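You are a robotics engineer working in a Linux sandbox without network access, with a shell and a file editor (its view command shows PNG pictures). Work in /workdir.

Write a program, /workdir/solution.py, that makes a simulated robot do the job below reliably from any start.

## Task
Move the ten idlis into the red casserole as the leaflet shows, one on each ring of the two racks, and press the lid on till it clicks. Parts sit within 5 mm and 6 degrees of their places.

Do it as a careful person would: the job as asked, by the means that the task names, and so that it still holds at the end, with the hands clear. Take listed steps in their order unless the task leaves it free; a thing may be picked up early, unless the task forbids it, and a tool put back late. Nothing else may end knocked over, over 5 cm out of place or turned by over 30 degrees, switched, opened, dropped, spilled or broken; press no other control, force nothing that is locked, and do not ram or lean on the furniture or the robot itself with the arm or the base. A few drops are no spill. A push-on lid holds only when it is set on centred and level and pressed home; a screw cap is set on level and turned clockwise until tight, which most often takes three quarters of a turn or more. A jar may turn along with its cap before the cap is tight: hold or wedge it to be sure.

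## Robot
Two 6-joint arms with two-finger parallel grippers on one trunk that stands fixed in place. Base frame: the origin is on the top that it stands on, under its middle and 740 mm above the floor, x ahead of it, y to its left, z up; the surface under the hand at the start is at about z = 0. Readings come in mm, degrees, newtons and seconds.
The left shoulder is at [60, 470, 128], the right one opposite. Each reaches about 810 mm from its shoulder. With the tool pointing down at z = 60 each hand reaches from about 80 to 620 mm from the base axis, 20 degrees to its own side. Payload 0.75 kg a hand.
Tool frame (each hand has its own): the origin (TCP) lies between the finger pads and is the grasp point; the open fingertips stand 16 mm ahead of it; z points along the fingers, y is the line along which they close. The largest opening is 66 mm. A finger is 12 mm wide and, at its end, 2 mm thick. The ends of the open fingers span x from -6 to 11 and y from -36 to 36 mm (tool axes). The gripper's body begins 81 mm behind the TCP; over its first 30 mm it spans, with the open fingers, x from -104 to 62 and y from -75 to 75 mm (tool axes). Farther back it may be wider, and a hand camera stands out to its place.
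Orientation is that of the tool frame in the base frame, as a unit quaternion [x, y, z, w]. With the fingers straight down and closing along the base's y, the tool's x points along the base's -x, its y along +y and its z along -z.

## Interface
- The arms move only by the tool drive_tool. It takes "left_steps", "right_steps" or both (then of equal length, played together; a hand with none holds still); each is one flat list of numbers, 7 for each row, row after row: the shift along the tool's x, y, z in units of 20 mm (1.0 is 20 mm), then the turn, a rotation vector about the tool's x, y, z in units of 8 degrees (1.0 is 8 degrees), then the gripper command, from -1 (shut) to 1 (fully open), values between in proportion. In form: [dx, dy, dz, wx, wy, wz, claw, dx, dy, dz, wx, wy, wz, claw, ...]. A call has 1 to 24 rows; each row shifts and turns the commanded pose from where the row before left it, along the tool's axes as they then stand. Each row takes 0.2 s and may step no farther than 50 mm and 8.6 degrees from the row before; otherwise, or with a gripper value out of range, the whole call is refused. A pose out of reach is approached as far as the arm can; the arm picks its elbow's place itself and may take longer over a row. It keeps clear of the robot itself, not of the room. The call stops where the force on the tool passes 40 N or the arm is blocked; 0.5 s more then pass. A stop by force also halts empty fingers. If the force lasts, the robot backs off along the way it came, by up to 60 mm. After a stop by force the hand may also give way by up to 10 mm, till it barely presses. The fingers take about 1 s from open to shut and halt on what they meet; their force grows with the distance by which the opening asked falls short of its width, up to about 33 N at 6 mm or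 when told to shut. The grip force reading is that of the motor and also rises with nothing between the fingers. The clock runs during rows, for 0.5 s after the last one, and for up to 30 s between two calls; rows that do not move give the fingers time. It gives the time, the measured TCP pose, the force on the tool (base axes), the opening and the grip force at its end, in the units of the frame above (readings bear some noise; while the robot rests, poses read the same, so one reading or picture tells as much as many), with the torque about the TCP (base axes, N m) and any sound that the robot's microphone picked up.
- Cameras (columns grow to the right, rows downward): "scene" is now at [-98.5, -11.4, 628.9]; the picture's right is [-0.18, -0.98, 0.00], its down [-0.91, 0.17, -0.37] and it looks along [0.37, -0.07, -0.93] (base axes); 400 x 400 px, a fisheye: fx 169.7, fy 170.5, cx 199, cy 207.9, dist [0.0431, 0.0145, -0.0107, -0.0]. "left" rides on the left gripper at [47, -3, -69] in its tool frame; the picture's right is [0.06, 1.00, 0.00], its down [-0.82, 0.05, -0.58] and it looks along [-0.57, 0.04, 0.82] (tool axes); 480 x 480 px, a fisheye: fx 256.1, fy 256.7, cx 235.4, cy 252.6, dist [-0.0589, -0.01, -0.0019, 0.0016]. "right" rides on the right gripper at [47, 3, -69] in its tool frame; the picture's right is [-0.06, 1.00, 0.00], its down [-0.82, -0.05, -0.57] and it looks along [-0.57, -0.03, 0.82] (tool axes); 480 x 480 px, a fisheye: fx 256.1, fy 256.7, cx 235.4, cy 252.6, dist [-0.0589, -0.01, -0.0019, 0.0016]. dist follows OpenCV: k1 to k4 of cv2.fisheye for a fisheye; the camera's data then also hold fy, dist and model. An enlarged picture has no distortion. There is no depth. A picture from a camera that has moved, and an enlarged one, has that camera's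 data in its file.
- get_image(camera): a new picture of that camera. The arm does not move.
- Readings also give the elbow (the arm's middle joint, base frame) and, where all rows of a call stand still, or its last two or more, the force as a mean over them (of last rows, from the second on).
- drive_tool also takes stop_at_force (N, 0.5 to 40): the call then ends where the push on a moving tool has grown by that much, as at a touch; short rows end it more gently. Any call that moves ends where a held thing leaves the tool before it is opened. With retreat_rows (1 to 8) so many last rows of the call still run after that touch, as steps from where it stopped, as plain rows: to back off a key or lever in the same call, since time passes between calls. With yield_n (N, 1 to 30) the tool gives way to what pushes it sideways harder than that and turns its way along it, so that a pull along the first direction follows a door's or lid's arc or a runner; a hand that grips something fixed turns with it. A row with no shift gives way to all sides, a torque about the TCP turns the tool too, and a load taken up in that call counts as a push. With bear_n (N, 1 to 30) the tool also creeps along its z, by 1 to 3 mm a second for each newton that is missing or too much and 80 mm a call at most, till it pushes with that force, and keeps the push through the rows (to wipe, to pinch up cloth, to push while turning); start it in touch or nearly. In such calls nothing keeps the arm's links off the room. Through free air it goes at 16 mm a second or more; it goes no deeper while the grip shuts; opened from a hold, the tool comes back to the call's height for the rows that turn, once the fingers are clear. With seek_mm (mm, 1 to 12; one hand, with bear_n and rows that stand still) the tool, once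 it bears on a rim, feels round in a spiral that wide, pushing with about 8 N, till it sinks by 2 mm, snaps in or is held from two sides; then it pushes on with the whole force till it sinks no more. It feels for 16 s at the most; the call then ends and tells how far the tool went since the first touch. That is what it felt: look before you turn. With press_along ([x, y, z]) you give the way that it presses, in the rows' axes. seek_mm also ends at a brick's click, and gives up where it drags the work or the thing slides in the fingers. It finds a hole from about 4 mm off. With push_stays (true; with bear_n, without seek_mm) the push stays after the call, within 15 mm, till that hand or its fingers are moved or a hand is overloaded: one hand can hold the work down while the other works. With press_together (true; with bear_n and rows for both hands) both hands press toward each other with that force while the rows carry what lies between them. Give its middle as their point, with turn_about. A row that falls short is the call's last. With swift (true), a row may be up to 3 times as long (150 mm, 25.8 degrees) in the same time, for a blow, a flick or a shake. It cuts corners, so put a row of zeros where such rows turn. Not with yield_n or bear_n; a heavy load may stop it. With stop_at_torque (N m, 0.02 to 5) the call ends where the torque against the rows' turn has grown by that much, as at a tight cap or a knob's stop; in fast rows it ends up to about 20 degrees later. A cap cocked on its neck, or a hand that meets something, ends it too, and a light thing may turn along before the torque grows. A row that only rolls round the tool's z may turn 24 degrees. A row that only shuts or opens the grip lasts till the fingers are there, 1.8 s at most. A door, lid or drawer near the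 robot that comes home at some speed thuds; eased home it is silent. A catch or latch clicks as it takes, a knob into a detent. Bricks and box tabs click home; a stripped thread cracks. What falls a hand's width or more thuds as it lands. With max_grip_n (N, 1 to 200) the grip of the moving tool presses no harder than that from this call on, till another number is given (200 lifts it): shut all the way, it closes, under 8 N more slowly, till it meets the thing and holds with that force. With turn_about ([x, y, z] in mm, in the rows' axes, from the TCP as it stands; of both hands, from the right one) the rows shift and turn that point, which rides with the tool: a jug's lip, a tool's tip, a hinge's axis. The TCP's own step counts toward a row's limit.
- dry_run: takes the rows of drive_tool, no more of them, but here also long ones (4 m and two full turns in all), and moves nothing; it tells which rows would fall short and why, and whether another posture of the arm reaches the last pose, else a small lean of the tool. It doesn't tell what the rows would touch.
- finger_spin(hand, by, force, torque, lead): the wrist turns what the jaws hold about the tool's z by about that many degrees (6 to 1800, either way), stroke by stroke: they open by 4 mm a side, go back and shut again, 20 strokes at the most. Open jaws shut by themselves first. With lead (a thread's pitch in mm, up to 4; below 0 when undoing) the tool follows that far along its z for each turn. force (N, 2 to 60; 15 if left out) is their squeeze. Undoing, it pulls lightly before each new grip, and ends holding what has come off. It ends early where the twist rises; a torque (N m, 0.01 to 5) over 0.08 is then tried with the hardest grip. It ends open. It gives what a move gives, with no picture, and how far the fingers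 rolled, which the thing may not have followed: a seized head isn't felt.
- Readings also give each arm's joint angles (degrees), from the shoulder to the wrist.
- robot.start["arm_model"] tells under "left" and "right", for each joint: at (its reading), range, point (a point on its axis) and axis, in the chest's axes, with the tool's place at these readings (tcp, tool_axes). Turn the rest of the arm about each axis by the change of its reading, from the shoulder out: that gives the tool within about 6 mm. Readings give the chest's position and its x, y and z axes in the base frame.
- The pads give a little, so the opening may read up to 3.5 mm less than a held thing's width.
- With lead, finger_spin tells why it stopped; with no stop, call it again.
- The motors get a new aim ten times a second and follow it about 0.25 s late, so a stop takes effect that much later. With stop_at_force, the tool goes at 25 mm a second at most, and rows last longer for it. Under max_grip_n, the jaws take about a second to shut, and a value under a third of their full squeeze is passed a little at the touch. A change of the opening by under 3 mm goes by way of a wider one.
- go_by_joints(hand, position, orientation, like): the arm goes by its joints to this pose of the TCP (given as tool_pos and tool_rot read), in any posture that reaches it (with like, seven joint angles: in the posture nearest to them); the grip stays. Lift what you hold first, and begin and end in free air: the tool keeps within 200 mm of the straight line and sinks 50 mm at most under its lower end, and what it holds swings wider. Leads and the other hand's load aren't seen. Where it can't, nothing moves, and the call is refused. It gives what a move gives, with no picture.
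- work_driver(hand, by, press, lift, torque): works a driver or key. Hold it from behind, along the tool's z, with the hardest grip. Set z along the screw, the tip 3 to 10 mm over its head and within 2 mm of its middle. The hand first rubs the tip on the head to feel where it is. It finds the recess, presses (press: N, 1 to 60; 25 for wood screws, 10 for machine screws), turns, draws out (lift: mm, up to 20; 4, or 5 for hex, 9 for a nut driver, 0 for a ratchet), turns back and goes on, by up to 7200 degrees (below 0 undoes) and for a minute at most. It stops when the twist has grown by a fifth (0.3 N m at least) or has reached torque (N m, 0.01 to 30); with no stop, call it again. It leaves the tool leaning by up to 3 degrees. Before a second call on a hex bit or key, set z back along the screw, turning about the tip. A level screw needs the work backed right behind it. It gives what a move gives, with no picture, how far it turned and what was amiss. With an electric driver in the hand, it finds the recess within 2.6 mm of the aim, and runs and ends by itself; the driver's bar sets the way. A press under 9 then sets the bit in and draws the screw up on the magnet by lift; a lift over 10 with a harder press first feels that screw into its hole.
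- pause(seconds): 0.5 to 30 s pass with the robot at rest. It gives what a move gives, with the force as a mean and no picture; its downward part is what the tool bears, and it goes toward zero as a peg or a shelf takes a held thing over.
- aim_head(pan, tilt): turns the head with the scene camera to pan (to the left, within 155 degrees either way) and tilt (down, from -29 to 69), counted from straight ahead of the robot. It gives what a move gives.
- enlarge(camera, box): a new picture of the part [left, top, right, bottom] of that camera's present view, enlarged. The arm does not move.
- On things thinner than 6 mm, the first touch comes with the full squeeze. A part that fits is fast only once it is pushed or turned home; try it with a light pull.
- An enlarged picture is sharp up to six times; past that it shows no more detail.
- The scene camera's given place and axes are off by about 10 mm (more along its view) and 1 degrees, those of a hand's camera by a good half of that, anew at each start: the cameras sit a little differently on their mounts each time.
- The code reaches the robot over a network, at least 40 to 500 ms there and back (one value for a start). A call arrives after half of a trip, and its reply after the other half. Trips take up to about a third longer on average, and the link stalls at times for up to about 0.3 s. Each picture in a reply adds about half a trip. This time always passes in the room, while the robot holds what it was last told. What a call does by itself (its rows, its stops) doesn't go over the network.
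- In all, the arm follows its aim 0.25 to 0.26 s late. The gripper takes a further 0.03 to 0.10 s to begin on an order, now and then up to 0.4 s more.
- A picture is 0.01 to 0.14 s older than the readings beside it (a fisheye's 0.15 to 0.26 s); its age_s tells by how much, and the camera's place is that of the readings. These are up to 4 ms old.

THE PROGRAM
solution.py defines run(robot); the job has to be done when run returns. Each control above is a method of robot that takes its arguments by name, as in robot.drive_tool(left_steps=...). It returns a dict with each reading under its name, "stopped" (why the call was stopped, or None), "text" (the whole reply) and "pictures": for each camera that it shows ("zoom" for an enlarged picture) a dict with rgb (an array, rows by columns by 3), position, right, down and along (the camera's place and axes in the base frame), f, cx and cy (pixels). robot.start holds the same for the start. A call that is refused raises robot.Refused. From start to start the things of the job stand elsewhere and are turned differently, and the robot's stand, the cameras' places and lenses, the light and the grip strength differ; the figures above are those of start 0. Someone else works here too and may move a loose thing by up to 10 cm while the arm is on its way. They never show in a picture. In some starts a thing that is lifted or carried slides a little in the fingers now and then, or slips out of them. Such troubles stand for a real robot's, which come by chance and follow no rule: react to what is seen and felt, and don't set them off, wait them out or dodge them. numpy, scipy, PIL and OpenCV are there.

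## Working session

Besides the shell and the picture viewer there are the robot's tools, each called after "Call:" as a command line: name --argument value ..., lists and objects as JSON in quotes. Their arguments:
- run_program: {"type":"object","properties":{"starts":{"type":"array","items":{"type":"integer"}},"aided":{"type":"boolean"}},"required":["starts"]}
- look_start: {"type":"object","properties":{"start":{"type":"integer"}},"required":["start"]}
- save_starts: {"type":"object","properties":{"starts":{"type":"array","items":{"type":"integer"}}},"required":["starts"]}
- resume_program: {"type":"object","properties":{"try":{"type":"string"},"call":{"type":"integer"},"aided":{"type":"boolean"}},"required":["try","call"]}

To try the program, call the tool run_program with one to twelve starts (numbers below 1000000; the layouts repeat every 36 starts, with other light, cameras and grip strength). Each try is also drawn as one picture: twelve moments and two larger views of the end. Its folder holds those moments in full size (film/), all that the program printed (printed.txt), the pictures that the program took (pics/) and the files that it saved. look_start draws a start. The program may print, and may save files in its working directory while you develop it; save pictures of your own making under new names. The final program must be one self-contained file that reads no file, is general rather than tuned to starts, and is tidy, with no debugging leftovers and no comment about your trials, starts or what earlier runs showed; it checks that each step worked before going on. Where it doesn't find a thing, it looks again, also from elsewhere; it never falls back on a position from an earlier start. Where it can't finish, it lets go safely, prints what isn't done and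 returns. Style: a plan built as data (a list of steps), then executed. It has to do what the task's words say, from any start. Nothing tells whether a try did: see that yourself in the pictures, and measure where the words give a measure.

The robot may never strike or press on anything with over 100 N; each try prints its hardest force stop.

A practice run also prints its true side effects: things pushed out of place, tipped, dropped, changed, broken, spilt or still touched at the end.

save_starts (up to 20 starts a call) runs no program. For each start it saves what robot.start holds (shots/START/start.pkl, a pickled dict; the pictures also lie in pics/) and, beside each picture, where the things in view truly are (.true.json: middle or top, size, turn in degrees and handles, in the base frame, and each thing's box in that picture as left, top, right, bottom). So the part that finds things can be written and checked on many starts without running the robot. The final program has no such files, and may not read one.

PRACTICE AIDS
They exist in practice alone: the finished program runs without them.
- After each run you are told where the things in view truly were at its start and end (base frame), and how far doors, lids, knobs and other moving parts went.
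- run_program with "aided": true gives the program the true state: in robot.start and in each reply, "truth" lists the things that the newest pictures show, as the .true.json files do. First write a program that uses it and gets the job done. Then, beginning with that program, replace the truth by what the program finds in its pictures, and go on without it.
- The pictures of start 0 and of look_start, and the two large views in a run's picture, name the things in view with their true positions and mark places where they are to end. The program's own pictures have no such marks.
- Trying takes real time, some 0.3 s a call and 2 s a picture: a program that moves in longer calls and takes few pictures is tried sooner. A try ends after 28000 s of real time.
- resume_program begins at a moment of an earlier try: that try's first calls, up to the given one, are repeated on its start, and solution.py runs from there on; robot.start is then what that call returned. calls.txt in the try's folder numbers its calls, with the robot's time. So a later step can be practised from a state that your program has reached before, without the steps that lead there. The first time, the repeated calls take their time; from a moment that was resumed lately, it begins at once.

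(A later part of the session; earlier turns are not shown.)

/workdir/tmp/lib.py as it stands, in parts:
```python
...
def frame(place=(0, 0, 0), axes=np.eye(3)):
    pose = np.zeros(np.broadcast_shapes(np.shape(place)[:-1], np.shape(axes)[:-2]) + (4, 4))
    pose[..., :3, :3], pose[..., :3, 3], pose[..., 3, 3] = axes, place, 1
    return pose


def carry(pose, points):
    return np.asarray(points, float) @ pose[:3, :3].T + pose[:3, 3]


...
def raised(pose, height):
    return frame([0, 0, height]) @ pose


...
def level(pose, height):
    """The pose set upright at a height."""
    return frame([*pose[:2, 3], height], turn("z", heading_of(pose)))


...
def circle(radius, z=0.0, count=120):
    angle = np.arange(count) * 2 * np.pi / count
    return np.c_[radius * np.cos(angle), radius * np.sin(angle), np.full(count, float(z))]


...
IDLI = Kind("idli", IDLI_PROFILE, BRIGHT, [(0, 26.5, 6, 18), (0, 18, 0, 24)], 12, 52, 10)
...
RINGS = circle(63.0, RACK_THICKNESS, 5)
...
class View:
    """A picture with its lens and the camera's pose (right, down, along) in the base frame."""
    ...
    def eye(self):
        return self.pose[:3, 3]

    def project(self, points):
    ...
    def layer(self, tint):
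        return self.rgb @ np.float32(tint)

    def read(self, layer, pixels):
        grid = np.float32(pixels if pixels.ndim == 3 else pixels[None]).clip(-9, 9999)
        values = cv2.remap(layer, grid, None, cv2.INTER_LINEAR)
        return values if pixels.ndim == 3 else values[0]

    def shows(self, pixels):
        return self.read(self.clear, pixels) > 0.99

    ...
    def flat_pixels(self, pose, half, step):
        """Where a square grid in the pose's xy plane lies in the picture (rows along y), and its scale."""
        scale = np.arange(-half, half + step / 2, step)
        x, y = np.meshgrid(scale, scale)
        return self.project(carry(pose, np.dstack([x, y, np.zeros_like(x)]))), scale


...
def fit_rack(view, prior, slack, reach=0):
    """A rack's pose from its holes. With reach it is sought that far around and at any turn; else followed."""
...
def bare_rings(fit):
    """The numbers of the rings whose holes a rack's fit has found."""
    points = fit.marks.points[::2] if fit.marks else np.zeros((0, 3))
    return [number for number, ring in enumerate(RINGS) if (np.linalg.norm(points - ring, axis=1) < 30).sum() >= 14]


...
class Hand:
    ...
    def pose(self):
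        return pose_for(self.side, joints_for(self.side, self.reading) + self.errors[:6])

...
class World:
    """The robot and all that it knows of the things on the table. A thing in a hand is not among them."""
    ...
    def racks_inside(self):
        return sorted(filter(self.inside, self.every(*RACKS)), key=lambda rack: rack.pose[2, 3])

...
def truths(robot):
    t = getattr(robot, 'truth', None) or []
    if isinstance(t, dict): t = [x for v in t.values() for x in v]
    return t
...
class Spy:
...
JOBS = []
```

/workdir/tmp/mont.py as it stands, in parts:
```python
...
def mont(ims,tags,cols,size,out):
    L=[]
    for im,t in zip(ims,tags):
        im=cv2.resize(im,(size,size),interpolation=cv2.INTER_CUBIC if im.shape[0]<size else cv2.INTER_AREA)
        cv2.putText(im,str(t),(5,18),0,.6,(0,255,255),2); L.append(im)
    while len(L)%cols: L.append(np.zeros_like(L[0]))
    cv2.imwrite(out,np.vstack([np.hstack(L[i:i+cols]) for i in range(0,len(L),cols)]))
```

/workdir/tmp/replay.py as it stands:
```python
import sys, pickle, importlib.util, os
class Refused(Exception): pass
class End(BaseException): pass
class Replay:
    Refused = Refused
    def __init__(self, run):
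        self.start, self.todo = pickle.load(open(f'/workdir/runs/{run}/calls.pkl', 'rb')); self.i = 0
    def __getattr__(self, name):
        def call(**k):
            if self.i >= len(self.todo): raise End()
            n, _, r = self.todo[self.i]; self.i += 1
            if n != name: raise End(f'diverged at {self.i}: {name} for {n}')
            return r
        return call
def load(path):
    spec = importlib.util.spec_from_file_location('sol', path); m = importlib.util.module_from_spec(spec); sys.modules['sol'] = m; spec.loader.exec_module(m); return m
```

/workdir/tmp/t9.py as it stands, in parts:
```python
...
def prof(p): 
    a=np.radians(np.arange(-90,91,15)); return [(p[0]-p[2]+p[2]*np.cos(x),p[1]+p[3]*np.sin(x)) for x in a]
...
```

View /workdir/tmp/a.png

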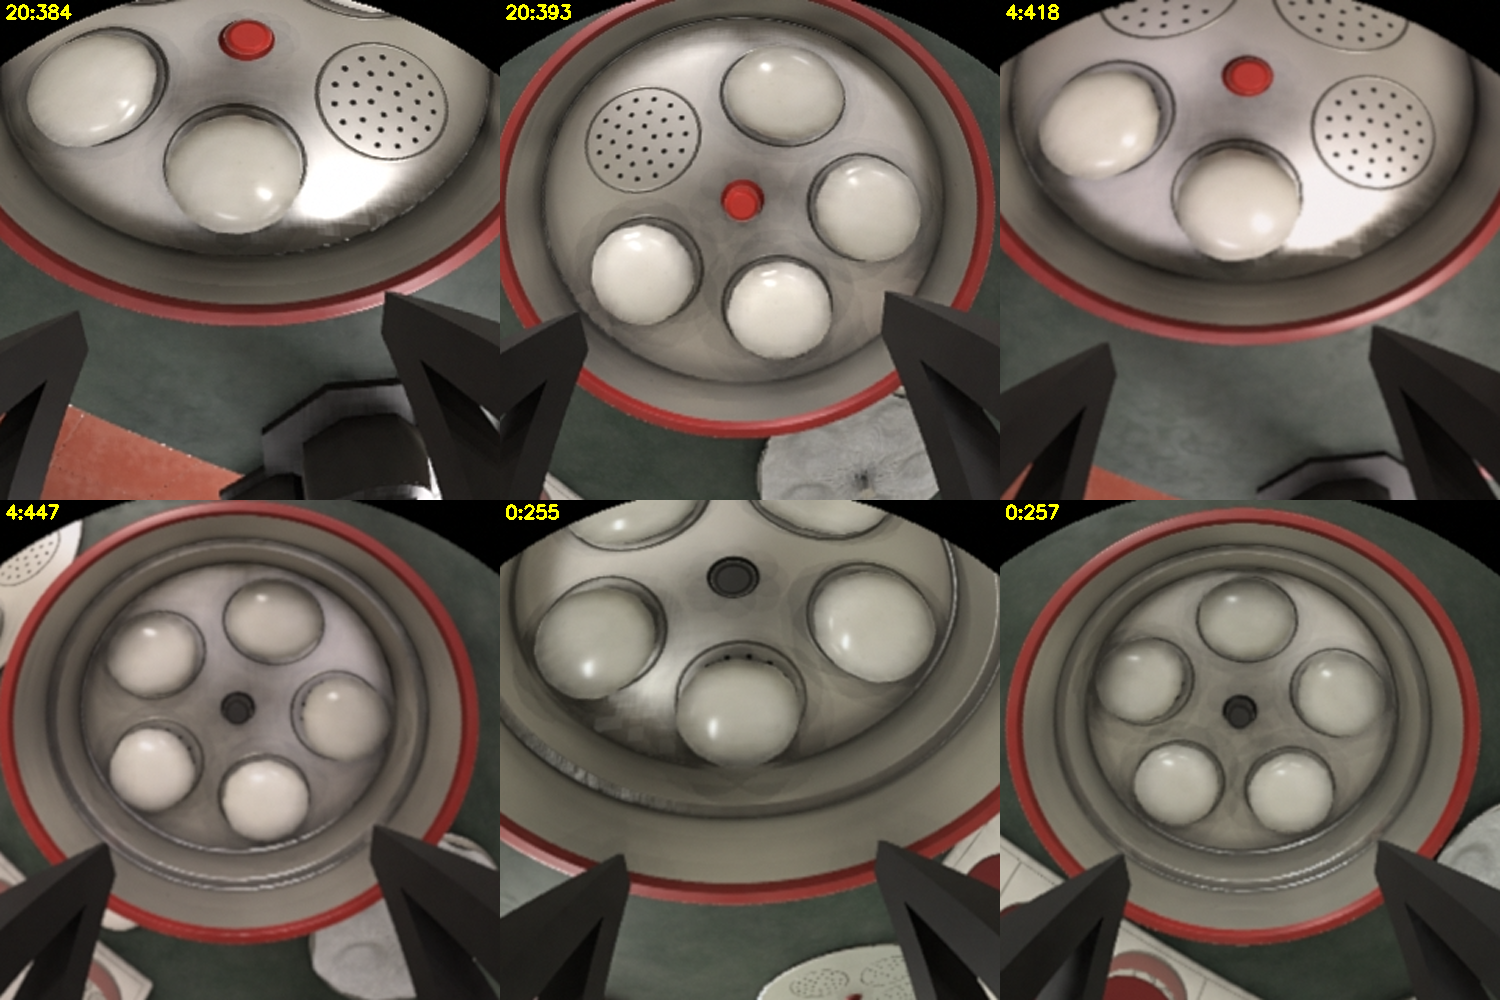

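```bash
cd /workdir/tmp && cp lib.py lib018.py && cat > t13.py <<'E'
from replay import *
import copy
os.chdir('rp')
S=load('/workdir/tmp/'+sys.argv[1]); np=S.np
S.LOG=lambda *a:None
for run in sys.argv[2:]:
    rob=Replay(run); spy=S.Spy(rob); out=[]
    def rec(view,tag,prior):
        w=S.JOBS[-1].world; rack=w.racks_inside()[-1]; T=S.truths(spy)
        tr=[t for t in T if rack.name in t['name']]
        if not tr: return
        off=S.carry(rack.pose,[0,0,15.5])-tr[0]['centre']
        idl=[np.array(t['centre'])+off for t in T if 'idli' in t['name']]
        idl=[p for p in idl if np.hypot(*(p-rack.pose[:3,3])[:2])<100 and 0<p[2]-rack.pose[2,3]<40]
        out.append(dict(run=run,call=len(spy.calls),tag=tag,rgb=np.float16(view.rgb),clear=np.uint8(view.clear),pose=view.pose,focal=view.focal,middle=view.middle,lens=view.lens,rack=rack.pose.copy(),kind=rack.name,idlis=idl,prior=prior))
    f0=getattr(S,'_f0',S.follow); S._f0=f0
    def follow(view,kind,prior,slack):
        if kind is S.IDLI and sys._getframe(1).f_code.co_name=='lay_idli': rec(view,'laid',prior)
        return f0(view,kind,prior,slack)
    S.follow=follow
    l0=getattr(S,'_l0',S.World.look_over_rack); S._l0=l0
    def lor(self,view,rack): rec(view,'tier',None); return l0(self,view,rack)
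    S.World.look_over_rack=lor
    try: S.run(spy)
    except End as e: print('end',e)
    pickle.dump(out,open(f'/workdir/tmp/ring_{run}.pkl','wb')); print(run,len(out),len(spy.calls))
E
(timeout 570 python t13.py lib018.py 018_start4 > a1.txt 2>&1 &); time timeout 570 python t13.py lib018.py 018_start0 018_start20 2>&1 | grep -v -e While -e 'Not done'; tail -1 a1.txt; grep -e settle -e final -e opened -e LAID -e hold ../runs/018_start0/log.txt | awk '$1>236 && $1<256'
```

```text
018_start0 15 476
018_start20 13 453
018_start4 15 654
237    settle right 30.56 [-0.4 -0.6 -1.3]
238    final right 23.56 [ 0.3  0.1 -0.4]
241 hold 51.90 [4.  0.2 5.7] off [ 2.4 -2.1  3.4]
245 hold 51.90 [4.  0.2 5.7] off [ 0.9 -0.6  1.5]
246    settle right 61.69 [-0.   1.8 -0.6]
247    settle right 61.69 [-0.4 -0.2 -0.3]
248    settle right 40.69 [ 0.5 -1.  -0.1]
249    settle right 40.69 [ 1.1 -0.2  0.4]
250    settle right 40.69 [1.1 0.1 0.4]
251    settle right 40.69 [-0.2 -0.   0. ]
252    final right 34.69 [-0.3 -0.5 -0.2]
253    opened [-0.3 -0.1 -1.1]
255 LAID 3.17 off [ 1.3 -3.5 -0.5] off [ 0.7 -2.2 -0.7]
real	3m15.138s
user	3m11.541s
sys	0m3.018s
```

```bash
cd /workdir/tmp && cat > ringdata.py <<'E'
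from replay import *
import glob
S=load('/workdir/tmp/lib.py'); np=S.np; cv2=S.cv2; S.LOG=lambda *a:None
def data():
    for f in sorted(glob.glob('/workdir/tmp/ring_*.pkl')):
        for d in pickle.load(open(f,'rb')):
            v=S.View.__new__(S.View); v.rgb=np.float32(d['rgb']); v.clear=np.float32(d['clear']); v.pose=d['pose']; v.focal=d['focal']; v.middle=d['middle']; v.lens=d['lens']; v.camera=None
            d['view']=v; yield d
E
cat > t14.py <<'E'
from ringdata import *
sys.path.insert(0,'/workdir/tmp'); from mont import mont
ims=[];lab=[];prof=[]
for d in data():
    v=d['view']; fit=S.fit_rack(v,d['rack'],S.SEATED)
    for n in S.bare_rings(fit):
        rr=np.arange(26,35,0.25); pts=np.array([S.circle(r,0,72)+S.RINGS[n] for r in rr]); px=v.project(S.carry(fit.pose,pts))
        if v.shows(px).all() and d['tag']=='laid': g=v.read(v.rgb.mean(2),px); prof.append(np.median(g/g[:4].mean(0),axis=1))
    if d['tag']=='laid' and d['idlis']:
        p=min(d['idlis'],key=lambda p:np.hypot(*(p-d['prior'][:3,3])[:2]))
        px,_=v.flat_pixels(S.frame(p),40,0.4); im=v.read(v.rgb,px); g=im.mean(2); lo,hi=np.percentile(g,[1,97])
        ims.append(np.uint8(((im-lo)/(hi-lo)*255).clip(0,255))[...,::-1].copy()); lab.append(f"{d['run'][9:]}:{d['call']}")
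print(np.c_[rr,np.median(prof,0)*100].T)
mont(ims,lab,7,200,'/workdir/tmp/a.png')
E
python t14.py
```

```text
[[ 26.   26.2  26.5  26.8  27.   27.2  27.5  27.8  28.   28.2  28.5  28.8  29.   29.2  29.5  29.8  30.   30.2  30.5  30.8  31.   31.2  31.5  31.8  32.   32.2  32.5  32.8  33.   33.2  33.5  33.8
   34.   34.2  34.5  34.8]
 [100.1 100.   99.9  99.8  99.8  99.7  99.5  99.1  97.8  95.7  91.1  84.4  76.1  67.4  61.2  57.8  57.3  59.2  62.6  69.8  78.1  86.6  92.6  95.8  97.3  97.5  97.6  97.7  97.7  97.4  97.1  96.9
   96.7  96.4  96.2  96.1]]
```

View /workdir/tmp/a.png

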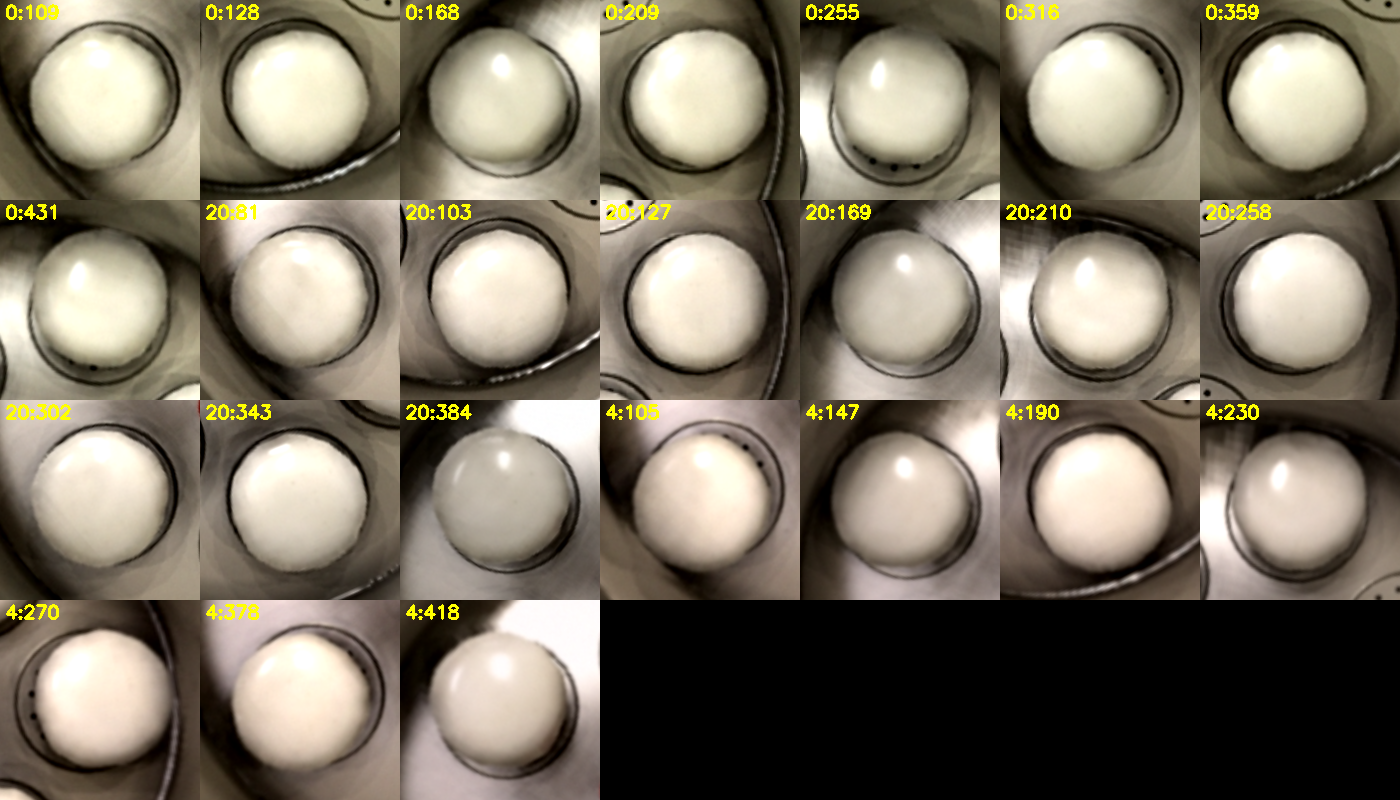

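```bash
cd /workdir/tmp && cat > t15.py <<'E'
from ringdata import *
from scipy import ndimage
import time
def find_on_steel(view, around, half, c=0.04, inset=2.5, lam=1.0, R=26.8):
    radius, height = S.IDLI.profile[0]; radius=R
    step, plane = 0.5, S.level(around, around[2, 3] + height)
    pixels, scale = view.flat_pixels(plane, half + radius + 3, step)
    grey = cv2.GaussianBlur(np.log(view.read(view.layer(S.BRIGHT), pixels) + 8), (0, 0), 0.5 / step)
    slope = np.dstack([cv2.Sobel(grey, cv2.CV_32F, *order) / 8 / step for order in ((1, 0), (0, 1))])
    slope *= cv2.erode(np.float32(view.shows(pixels)), np.ones((7, 7)))[..., None]
    slant = (plane[:3, 3] - view.eye) @ plane[:3, :3]
    score = 0
    ways = S.circle(1, count=48)[:, :2]
    for way in ways:
        edge = abs(slope @ np.float32(way)); edge /= edge + c
        reach = np.hypot(radius, height * way @ slant[:2] / slant[2])
        on, within = (cv2.warpAffine(edge, np.c_[np.eye(2), -r * way / step], edge.shape) for r in (reach, reach - inset))
        score = score + (on - within) / len(ways)
    rough = np.linalg.norm(slope, axis=2); rough /= rough + c
    disc = cv2.getStructuringElement(cv2.MORPH_ELLIPSE, (2 * int(22 / step) + 1,) * 2)
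    rough = cv2.filter2D(rough, -1, np.float32(disc / disc.sum()))
    total = score - lam * rough
    total[np.hypot(*np.meshgrid(scale, scale)) > half] = -9
    row, column = np.nonzero(total == cv2.dilate(total, np.ones((61, 61))))
    return sorted([(total[r, k], score[r, k], rough[r, k], S.carry(plane, [scale[k], scale[r], 0])) for r, k in zip(row, column) if total[r,k]>-9], key=lambda x: -x[0])
D=list(data())
for kw in (dict(),dict(c=0.02),dict(c=0.08),dict(inset=1.8),dict(inset=3.5),dict(R=26.3),dict(R=27.3),dict(lam=0.5)):
    T={'laid':[],'tier':[]};F=[];t0=time.time()
    for d in D:
        v=d['view']; around=S.raised(d['rack'],4.7)
        if d['tag']=='laid':
            p=min(d['idlis'],key=lambda p:np.hypot(*(p-d['prior'][:3,3])[:2])); f=find_on_steel(v,S.level(d['prior'],around[2,3]),12,**kw)[0]
            T['laid'].append([*f[:3],*(f[3]-p)[:2]])
        else:
            for f in find_on_steel(v,around,85,**kw):
                e=min([f[3]-p for p in d['idlis']],key=np.linalg.norm,default=np.ones(3)*99)
                (T['tier'] if np.hypot(*e[:2])<12 else F).append([*f[:3],*e[:2]])
    np.set_printoptions(precision=2)
    print(kw,f'{time.time()-t0:.0f}s',sum(len(d['idlis']) for d in D if d['tag']=='tier'))
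    for k,x in T.items():
        x=np.array(x); e=np.hypot(x[:,3],x[:,4]); print('  ',k,len(x),'min',x[:,:3].min(0),'max rough',x[:,2].max().round(2),'err',np.percentile(e,[50,90,100]))
    F=np.array(F); print('   false',F[np.argsort(-F[:,0])[:2],:3].ravel(),F[F[:,1].argmax(),:3])
E
python t15.py
```

```text
{} 9s 86
   laid 24 min [-0.17  0.14  0.19] max rough 0.35 err [1.33 5.13 6.5 ]
   tier 86 min [-0.2   0.14  0.2 ] max rough 0.35 err [1.5  6.56 7.06]
   false [0.16 0.59 0.43 0.15 0.58 0.43] [0.16 0.59 0.43]
{'c': 0.02} 11s 86
   laid 24 min [-0.35  0.1   0.3 ] max rough 0.48 err [1.31 6.42 7.63]
   tier 86 min [-0.35  0.12  0.32] max rough 0.48 err [1.82 6.75 8.44]
   false [0.04 0.57 0.53 0.03 0.57 0.53] [0.04 0.57 0.53]
{'c': 0.08} 11s 86
   laid 24 min [-0.02  0.18  0.11] max rough 0.22 err [1.21 2.14 6.28]
   tier 86 min [-0.09  0.14  0.12] max rough 0.23 err [1.48 6.58 7.06]
   false [0.2  0.54 0.34 0.19 0.53 0.34] [0.2  0.54 0.34]
{'inset': 1.8} 10s 86
   laid 24 min [-0.16  0.15  0.19] max rough 0.33 err [0.79 1.88 6.76]
   tier 86 min [-0.21  0.14  0.2 ] max rough 0.35 err [1.39 6.03 7.55]
   false [0.2  0.63 0.43 0.2  0.63 0.43] [0.2  0.63 0.43]
{'inset': 3.5} 11s 86
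   laid 24 min [-0.16  0.15  0.19] max rough 0.35 err [1.39 3.25 7.47]
   tier 86 min [-0.18  0.16  0.2 ] max rough 0.35 err [2.11 6.64 8.14]
   false [-0.01  0.42  0.43 -0.04  0.39  0.43] [-0.01  0.42  0.43]
{'R': 26.3} 10s 86
   laid 24 min [-0.17  0.15  0.19] max rough 0.35 err [1.53 2.9  6.48]
   tier 86 min [-0.19  0.15  0.2 ] max rough 0.34 err [2.07 5.44 7.44]
   false [-0.06  0.38  0.43 -0.07  0.36  0.43] [-0.06  0.38  0.43]
{'R': 27.3} 10s 86
   laid 24 min [-0.14  0.16  0.19] max rough 0.35 err [1.13 5.78 6.05]
   tier 86 min [-0.19  0.14  0.2 ] max rough 0.35 err [1.4  6.21 6.48]
   false [0.27 0.7  0.43 0.25 0.68 0.43] [0.27 0.7  0.43]
{'lam': 0.5} 9s 86
   laid 24 min [-0.01  0.14  0.19] max rough 0.35 err [1.31 6.42 7.63]
   tier 86 min [-0.03  0.14  0.2 ] max rough 0.35 err [1.75 6.77 8.44]
   false [0.37 0.59 0.43 0.37 0.58 0.43] [0.37 0.59 0.43]
```

```bash
cd /workdir/tmp && cat > t16.py <<'E'
from ringdata import *
sys.path.insert(0,'/workdir/tmp'); from mont import mont
ims=[];lab=[]
D=list(data())
for d in [d for d in D if d['tag']=='laid'][::3]+[d for d in D if d['tag']=='tier'][::5]:
    v=d['view']
    for p in ([min(d['idlis'],key=lambda p:np.hypot(*(p-d['prior'][:3,3])[:2]))] if d['tag']=='laid' else d['idlis'][:3]):
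        px,_=v.flat_pixels(S.frame(p),36,0.36); im=v.read(v.rgb,px)
        g=cv2.GaussianBlur(np.log(im.mean(2)+8),(0,0),1.2)
        y,x=np.mgrid[:g.shape[0],:g.shape[1]]-100.; r=np.hypot(x,y)+1e-6
        s=(cv2.Sobel(g,cv2.CV_32F,1,0)*x+cv2.Sobel(g,cv2.CV_32F,0,1)*y)/r/8/0.36
        o=np.uint8((128+np.sign(s)*np.sqrt(abs(s))*300).clip(0,255)); o=cv2.cvtColor(o,cv2.COLOR_GRAY2BGR)
        for a in S.circle(27.1/0.36,0,24): cv2.circle(o,(int(round(100+a[0])),int(round(100+a[1]))),1,(0,0,255),-1)
        ims.append(o); lab.append(f"{d['run'][9:]}:{d['call']}{d['tag'][0]}")
mont(ims[:18],lab[:18],6,240,'/workdir/tmp/a.png')
E
python t16.py
```

```text
(no output)
```

View /workdir/tmp/a.png

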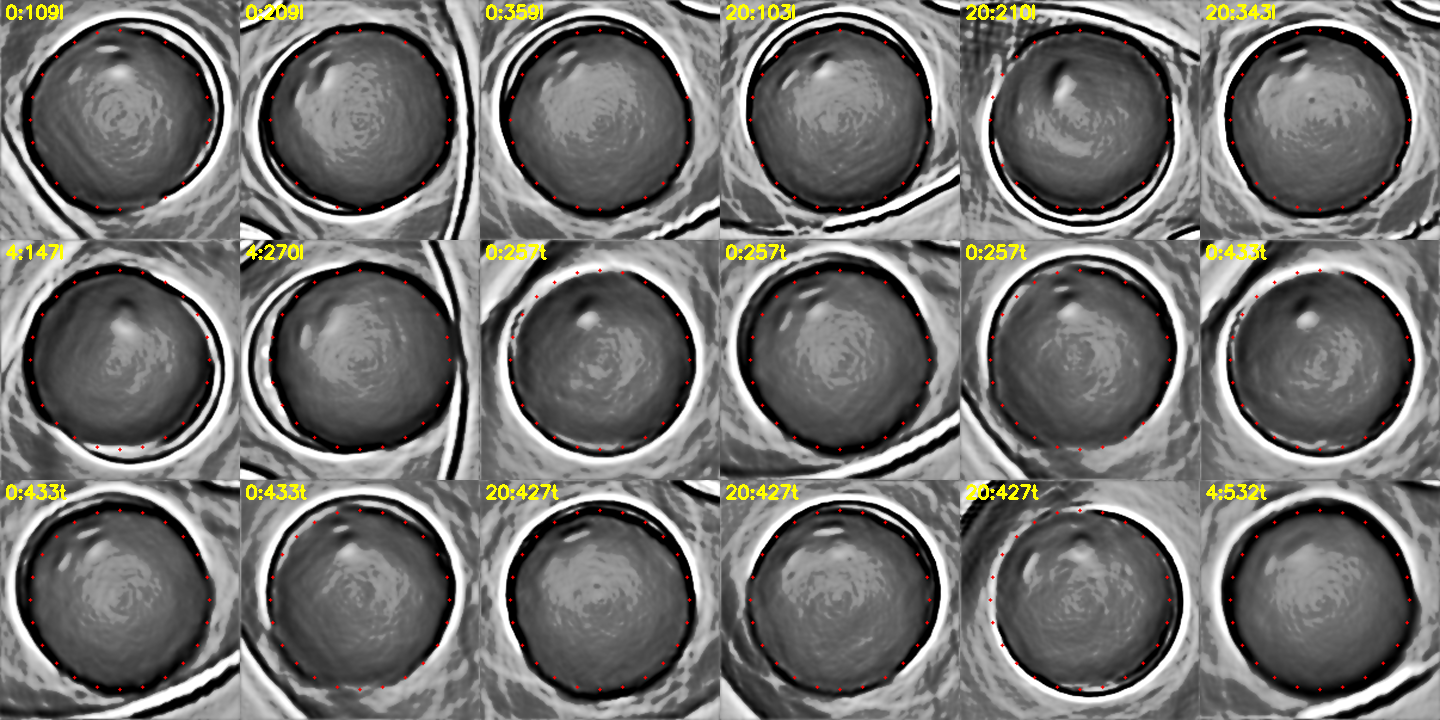

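```bash
cd /workdir && ls src tmp | head -120 && wc -l src/*.py && cat build.sh && cat src/geo.py src/kinds.py
```

```text
src:
calib.py
geo.py
hand.py
job.py
kinds.py
plan.py
sight.py
view.py
world.py

tmp:
a.png
a1.txt
an1.py
an2.py
an3.py
an4.py
an5.py
an6.py
an7.py
an8.py
an9.py
b.png
ba_fBv.pkl
ba_fFGB.pkl
ba_fFv.pkl
ba_fGv.pkl
ba_fv.pkl
ba_v.pkl
boxchk.py
cal0.pkl
cal1.pkl
cas100.png
cas150.png
cas235.png
core.py
dbg.py
exp2.py
exp_main.py
fing.pkl
fit1.pkl
fit10.pkl
fit3.pkl
fit8.pkl
geo_old.py
lib.py
lib018.py
m1.py
m2.py
m3.py
m4.py
main.py
main1.py
main2.py
main3.py
mont.py
o1.txt
o2.txt
o3.txt
o4.txt
pics.py
prof
replay.py
ring_018_start0.pkl
ring_018_start20.pkl
ring_018_start4.pkl
ringdata.py
rp
sc0.png
sc1.png
sc2.png
sight_014_start0.pkl
sight_014_start2.pkl
sight_014_start3.pkl
sight_015_start1.pkl
sight_015_start4.pkl
sight_015_start5.pkl
t1.py
t10.py
t10a.txt
t10b.txt
t11.py
t12.py
t13.py
t14.py
t15.py
t16.py
t2.py
t2p.py
t3.py
t4.py
t5.py
t6.py
t7.py
t8.py
t9.py
tab.py
view_old.py
vk.py
   69 src/calib.py
  155 src/geo.py
  160 src/hand.py
  444 src/job.py
   52 src/kinds.py
  117 src/plan.py
  120 src/sight.py
  253 src/view.py
  243 src/world.py
 1613 total
#!/bin/sh
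cd /workdir && cat src/geo.py src/kinds.py src/view.py src/hand.py src/sight.py src/calib.py src/world.py src/plan.py src/job.py > tmp/core.py && cat tmp/core.py tmp/dbg.py > tmp/lib.py && cat tmp/lib.py "$1" > solution.py
import copy
import itertools
from collections import Counter
from dataclasses import dataclass
from typing import Callable, NamedTuple

import cv2
import numpy as np
from scipy import ndimage, spatial
from scipy.spatial.transform import Rotation


class Trouble(Exception):
    """A step did not work out; the message says what was seen or felt."""


# ---------------------------------------------------------------- geometry

def turn(axis, degrees):
    angle = np.radians(degrees)
    i = "xyz".index(axis)
    j, k = (i + 1) % 3, (i + 2) % 3
    axes = np.zeros(np.shape(angle) + (3, 3))
    axes[..., i, i] = 1
    axes[..., j, j] = axes[..., k, k] = np.cos(angle)
    axes[..., k, j], axes[..., j, k] = np.sin(angle), -np.sin(angle)
    return axes


def frame(place=(0, 0, 0), axes=np.eye(3)):
    pose = np.zeros(np.broadcast_shapes(np.shape(place)[:-1], np.shape(axes)[:-2]) + (4, 4))
    pose[..., :3, :3], pose[..., :3, 3], pose[..., 3, 3] = axes, place, 1
    return pose


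def carry(pose, points):
    return np.asarray(points, float) @ pose[:3, :3].T + pose[:3, 3]


def nudged(pose, change):
    """The pose shifted by change[:3] (mm) and turned about its origin by change[3:] (degrees)."""
    spin = cv2.Rodrigues(np.radians(np.asarray(change[3:], float)))[0]
    return frame(pose[:3, 3] + change[:3], spin @ pose[:3, :3])


def raised(pose, height):
    return frame([0, 0, height]) @ pose


def change_between(old, new):
    spin = Rotation.from_matrix(new[..., :3, :3] @ np.swapaxes(old[..., :3, :3], -1, -2))
    return np.concatenate([new[..., :3, 3] - old[..., :3, 3], spin.as_rotvec(degrees=True)], axis=-1)


def tilt_of(pose):
    return np.degrees(np.arccos(min(abs(pose[2, 2]), 1)))


def heading_of(pose):
    return np.degrees(np.arctan2(-pose[0, 1], pose[1, 1]))


def level(pose, height):
    """The pose set upright at a height."""
    return frame([*pose[:2, 3], height], turn("z", heading_of(pose)))


def apart(first, second):
    """The level distance between two poses."""
    return np.hypot(*(first[:2, 3] - second[:2, 3]))


def circle(radius, z=0.0, count=120):
    angle = np.arange(count) * 2 * np.pi / count
    return np.c_[radius * np.cos(angle), radius * np.sin(angle), np.full(count, float(z))]


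def unit(vectors):
    return vectors / (np.linalg.norm(vectors, axis=-1, keepdims=True) + 1e-12)


def wrap(degrees, period=360):
    return (degrees + period / 2) % period - period / 2


def trust(misses, noise):
    """Weights for a least-squares fit that pays little heed to outliers."""
    return 1 / (noise**2 + misses**2 / 4)


# ---------------------------------------------------------------- the arms' build

SHOULDER = {"left": np.array([60.0, 470.0, 128.0]), "right": np.array([60.0, -470.0, 128.0])}
UPPER_ARM, UPPER_ARM_SLANT, FOREARM, HAND_LENGTH = 305.9, 11.3, 300.0, 199.7


def tool_axes(yaw, pitch=0.0):
    """Fingers down, then leaning by pitch away from the hand camera, then turned by yaw."""
    return turn("z", yaw) @ turn("y", 180 - pitch)


def bearing(side, place):
    x, y = place[:2] - SHOULDER[side][:2]
    return np.degrees(np.arctan2(y, x))


def joints_for(side, pose):
    """Swing, lift, elbow, roll, bend and spin for a tool pose, or for a stack of them."""
    wrist = pose[..., :3, 3] - HAND_LENGTH * pose[..., :3, 2] - SHOULDER[side]
    span = np.clip(np.linalg.norm(wrist, axis=-1), 10, UPPER_ARM + FOREARM - 1e-3)
    swing = np.degrees(np.arctan2(wrist[..., 1], wrist[..., 0]))
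    lean = np.degrees(np.arctan2(np.hypot(wrist[..., 0], wrist[..., 1]), wrist[..., 2]))
    upper = lean - np.degrees(np.arccos((UPPER_ARM**2 + span**2 - FOREARM**2) / (2 * UPPER_ARM * span)))
    fore = lean + np.degrees(np.arccos((FOREARM**2 + span**2 - UPPER_ARM**2) / (2 * FOREARM * span)))
    rest = turn("y", -fore) @ turn("z", -swing) @ pose[..., :3, :3]
    roll = np.degrees(np.arctan2(rest[..., 1, 2], rest[..., 0, 2]))
    bend = np.degrees(np.arccos(np.clip(rest[..., 2, 2], -1, 1)))
    spin = np.degrees(np.arctan2(rest[..., 2, 1], -rest[..., 2, 0]))
    lift = upper - UPPER_ARM_SLANT
    return np.stack([swing, lift, fore - lift, roll, bend, spin], axis=-1)


def pose_for(side, joints):
    swing, lift, elbow, roll, bend, spin = np.moveaxis(joints, -1, 0)
    upper = turn("z", swing) @ turn("y", lift + UPPER_ARM_SLANT)
    fore = turn("z", swing) @ turn("y", lift + elbow)
    axes = fore @ turn("z", roll) @ turn("y", bend) @ turn("z", spin)
    return frame(SHOULDER[side] + UPPER_ARM * upper[..., 2] + FOREARM * fore[..., 2] + HAND_LENGTH * axes[..., 2], axes)


def sweep(side, start, end, step=35.0):
    """Poses from start to end that circle the shoulder and keep the tool's lean while it turns."""
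    def polar(pose):
        swing, yaw = bearing(side, pose[:3, 3]), heading_of(pose)
        lean = Rotation.from_matrix(tool_axes(yaw).T @ pose[:3, :3]).as_rotvec()
        return np.r_[np.hypot(*(pose[:2, 3] - SHOULDER[side][:2])), swing, pose[2, 3], wrap(yaw - swing), lean]

    def between(count):
        radius, swing, z, yaw, *lean = np.linspace(polar(start), polar(end), count + 1).T
        level = SHOULDER[side][:2] + radius[:, None] * turn("z", swing)[:, :2, 0]
        return frame(np.c_[level, z], tool_axes(swing + yaw) @ Rotation.from_rotvec(np.transpose(lean)).as_matrix())

    sketch = between(8)
    changes = change_between(sketch[:-1], sketch[1:])
    rows = max(np.linalg.norm(changes[:, :3], axis=1).max() / step, np.linalg.norm(changes[:, 3:], axis=1).max() / 7)
    return between(max(1, int(np.ceil(8 * rows))))[1:]


def finger_points(opening):
    """Points on the edges of the two fingers, in the tool frame; one set for each finger."""
    tip = np.array([[x, y, 16] for x in (-1, 4, 9) for y in (0, 2)], float)
    root = np.array([[x, y, -38] for x in (-26, 3, 31) for y in (0, 28)], float)
    rising = [tip + (root - tip) * part for part in (0, 0.07, 0.15, 0.25, 0.37, 0.5, 0.66, 0.83, 1)]
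    finger = np.vstack(rising + [root - [0, 0, back] for back in (11, 22, 33)]) + [0, opening / 2, 0]
    return finger, finger * [1, -1, 1]


# ---------------------------------------------------------------- the things of the job

BRIGHT, RED, PALE = (0.7, 0.3, 0.0), (1.0, -1.0, 0.0), (-1.0, 1.0, 0.0)


@dataclass(eq=False)
class Kind:
    """A round thing. Its frame lies in the middle of its foot; lengths are in mm."""
    name: str
    profile: list      # (radius, height) of the edges that form its outline; the widest comes first
    tint: tuple        # the mix of red, green and blue that falls across that outline
    solids: list       # (inner radius, outer radius, bottom, top) of the rings that it fills
    grasp_height: float = 0.0
    grasp_width: float = 0.0
    grip_force: float = 0.0

    def __post_init__(self):
        self.radius = max(solid[1] for solid in self.solids)
        self.outline = np.vstack([circle(radius, z, 96) for radius, z in self.profile])
        self.hull = np.vstack([circle(outer, z, 8 + int(outer / 3)) for _, outer, *ends in self.solids for z in ends])
        self.grasp_point = np.array([0, 0, self.grasp_height])


@dataclass(eq=False)
class Thing:
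    kind: Kind
    pose: np.ndarray

    @property
    def name(self):
        return self.kind.name


IDLI_PROFILE = [(27.1 * np.cos(angle), 12 + 12.5 * np.sin(angle))
                for angle in np.radians([0, -12, 12, -25, 25, -40, 40, -55, 55, -70, 70])]
IDLI = Kind("idli", IDLI_PROFILE, BRIGHT, [(0, 26.5, 6, 18), (0, 18, 0, 24)], 12, 52, 10)
SMALL_RACK = Kind("small rack", [(100.8, 3.7)], BRIGHT, [(0, 100.5, 0, 0), (0, 9, 0, 31)], 18, 16, 200)
LARGE_RACK = Kind("large rack", [(109.7, 3.5)], BRIGHT, [(0, 109.5, 0, 0), (0, 9, 0, 31)], 18, 16, 200)
LID = Kind("lid", [(121.3, 12), (121.3, 14)], RED, [(0, 122, 10, 16), (0, 112, 0, 20), (0, 60, 0, 28), (0, 21, 0, 54)],
           46, 40, 200)
CASSEROLE = Kind("casserole", [(112.6, 86)], PALE, [(113, 122, 0, 90), (104, 122, 0, 52), (0, 122, 0, 2)])
PLATE = Kind("steamer plate", [(96, 5)], BRIGHT, [(0, 97, 0, 9.5), (0, 10, 0, 34)])
RACKS = (SMALL_RACK, LARGE_RACK)
COUNTS = {CASSEROLE: 1, LID: 1, SMALL_RACK: 1, LARGE_RACK: 1, PLATE: 2, IDLI: 10}

RACK_THICKNESS = 4.7
RINGS = circle(63.0, RACK_THICKNESS, 5)
RING_HOLES = np.vstack([circle(7, count=5), circle(15, count=10), circle(23, count=15)])
HOLES = (RINGS[:, None] + RING_HOLES).reshape(-1, 3)
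SEAT_HEIGHT = {SMALL_RACK: 10.0, LARGE_RACK: 52.0, LID: 82.0}
```

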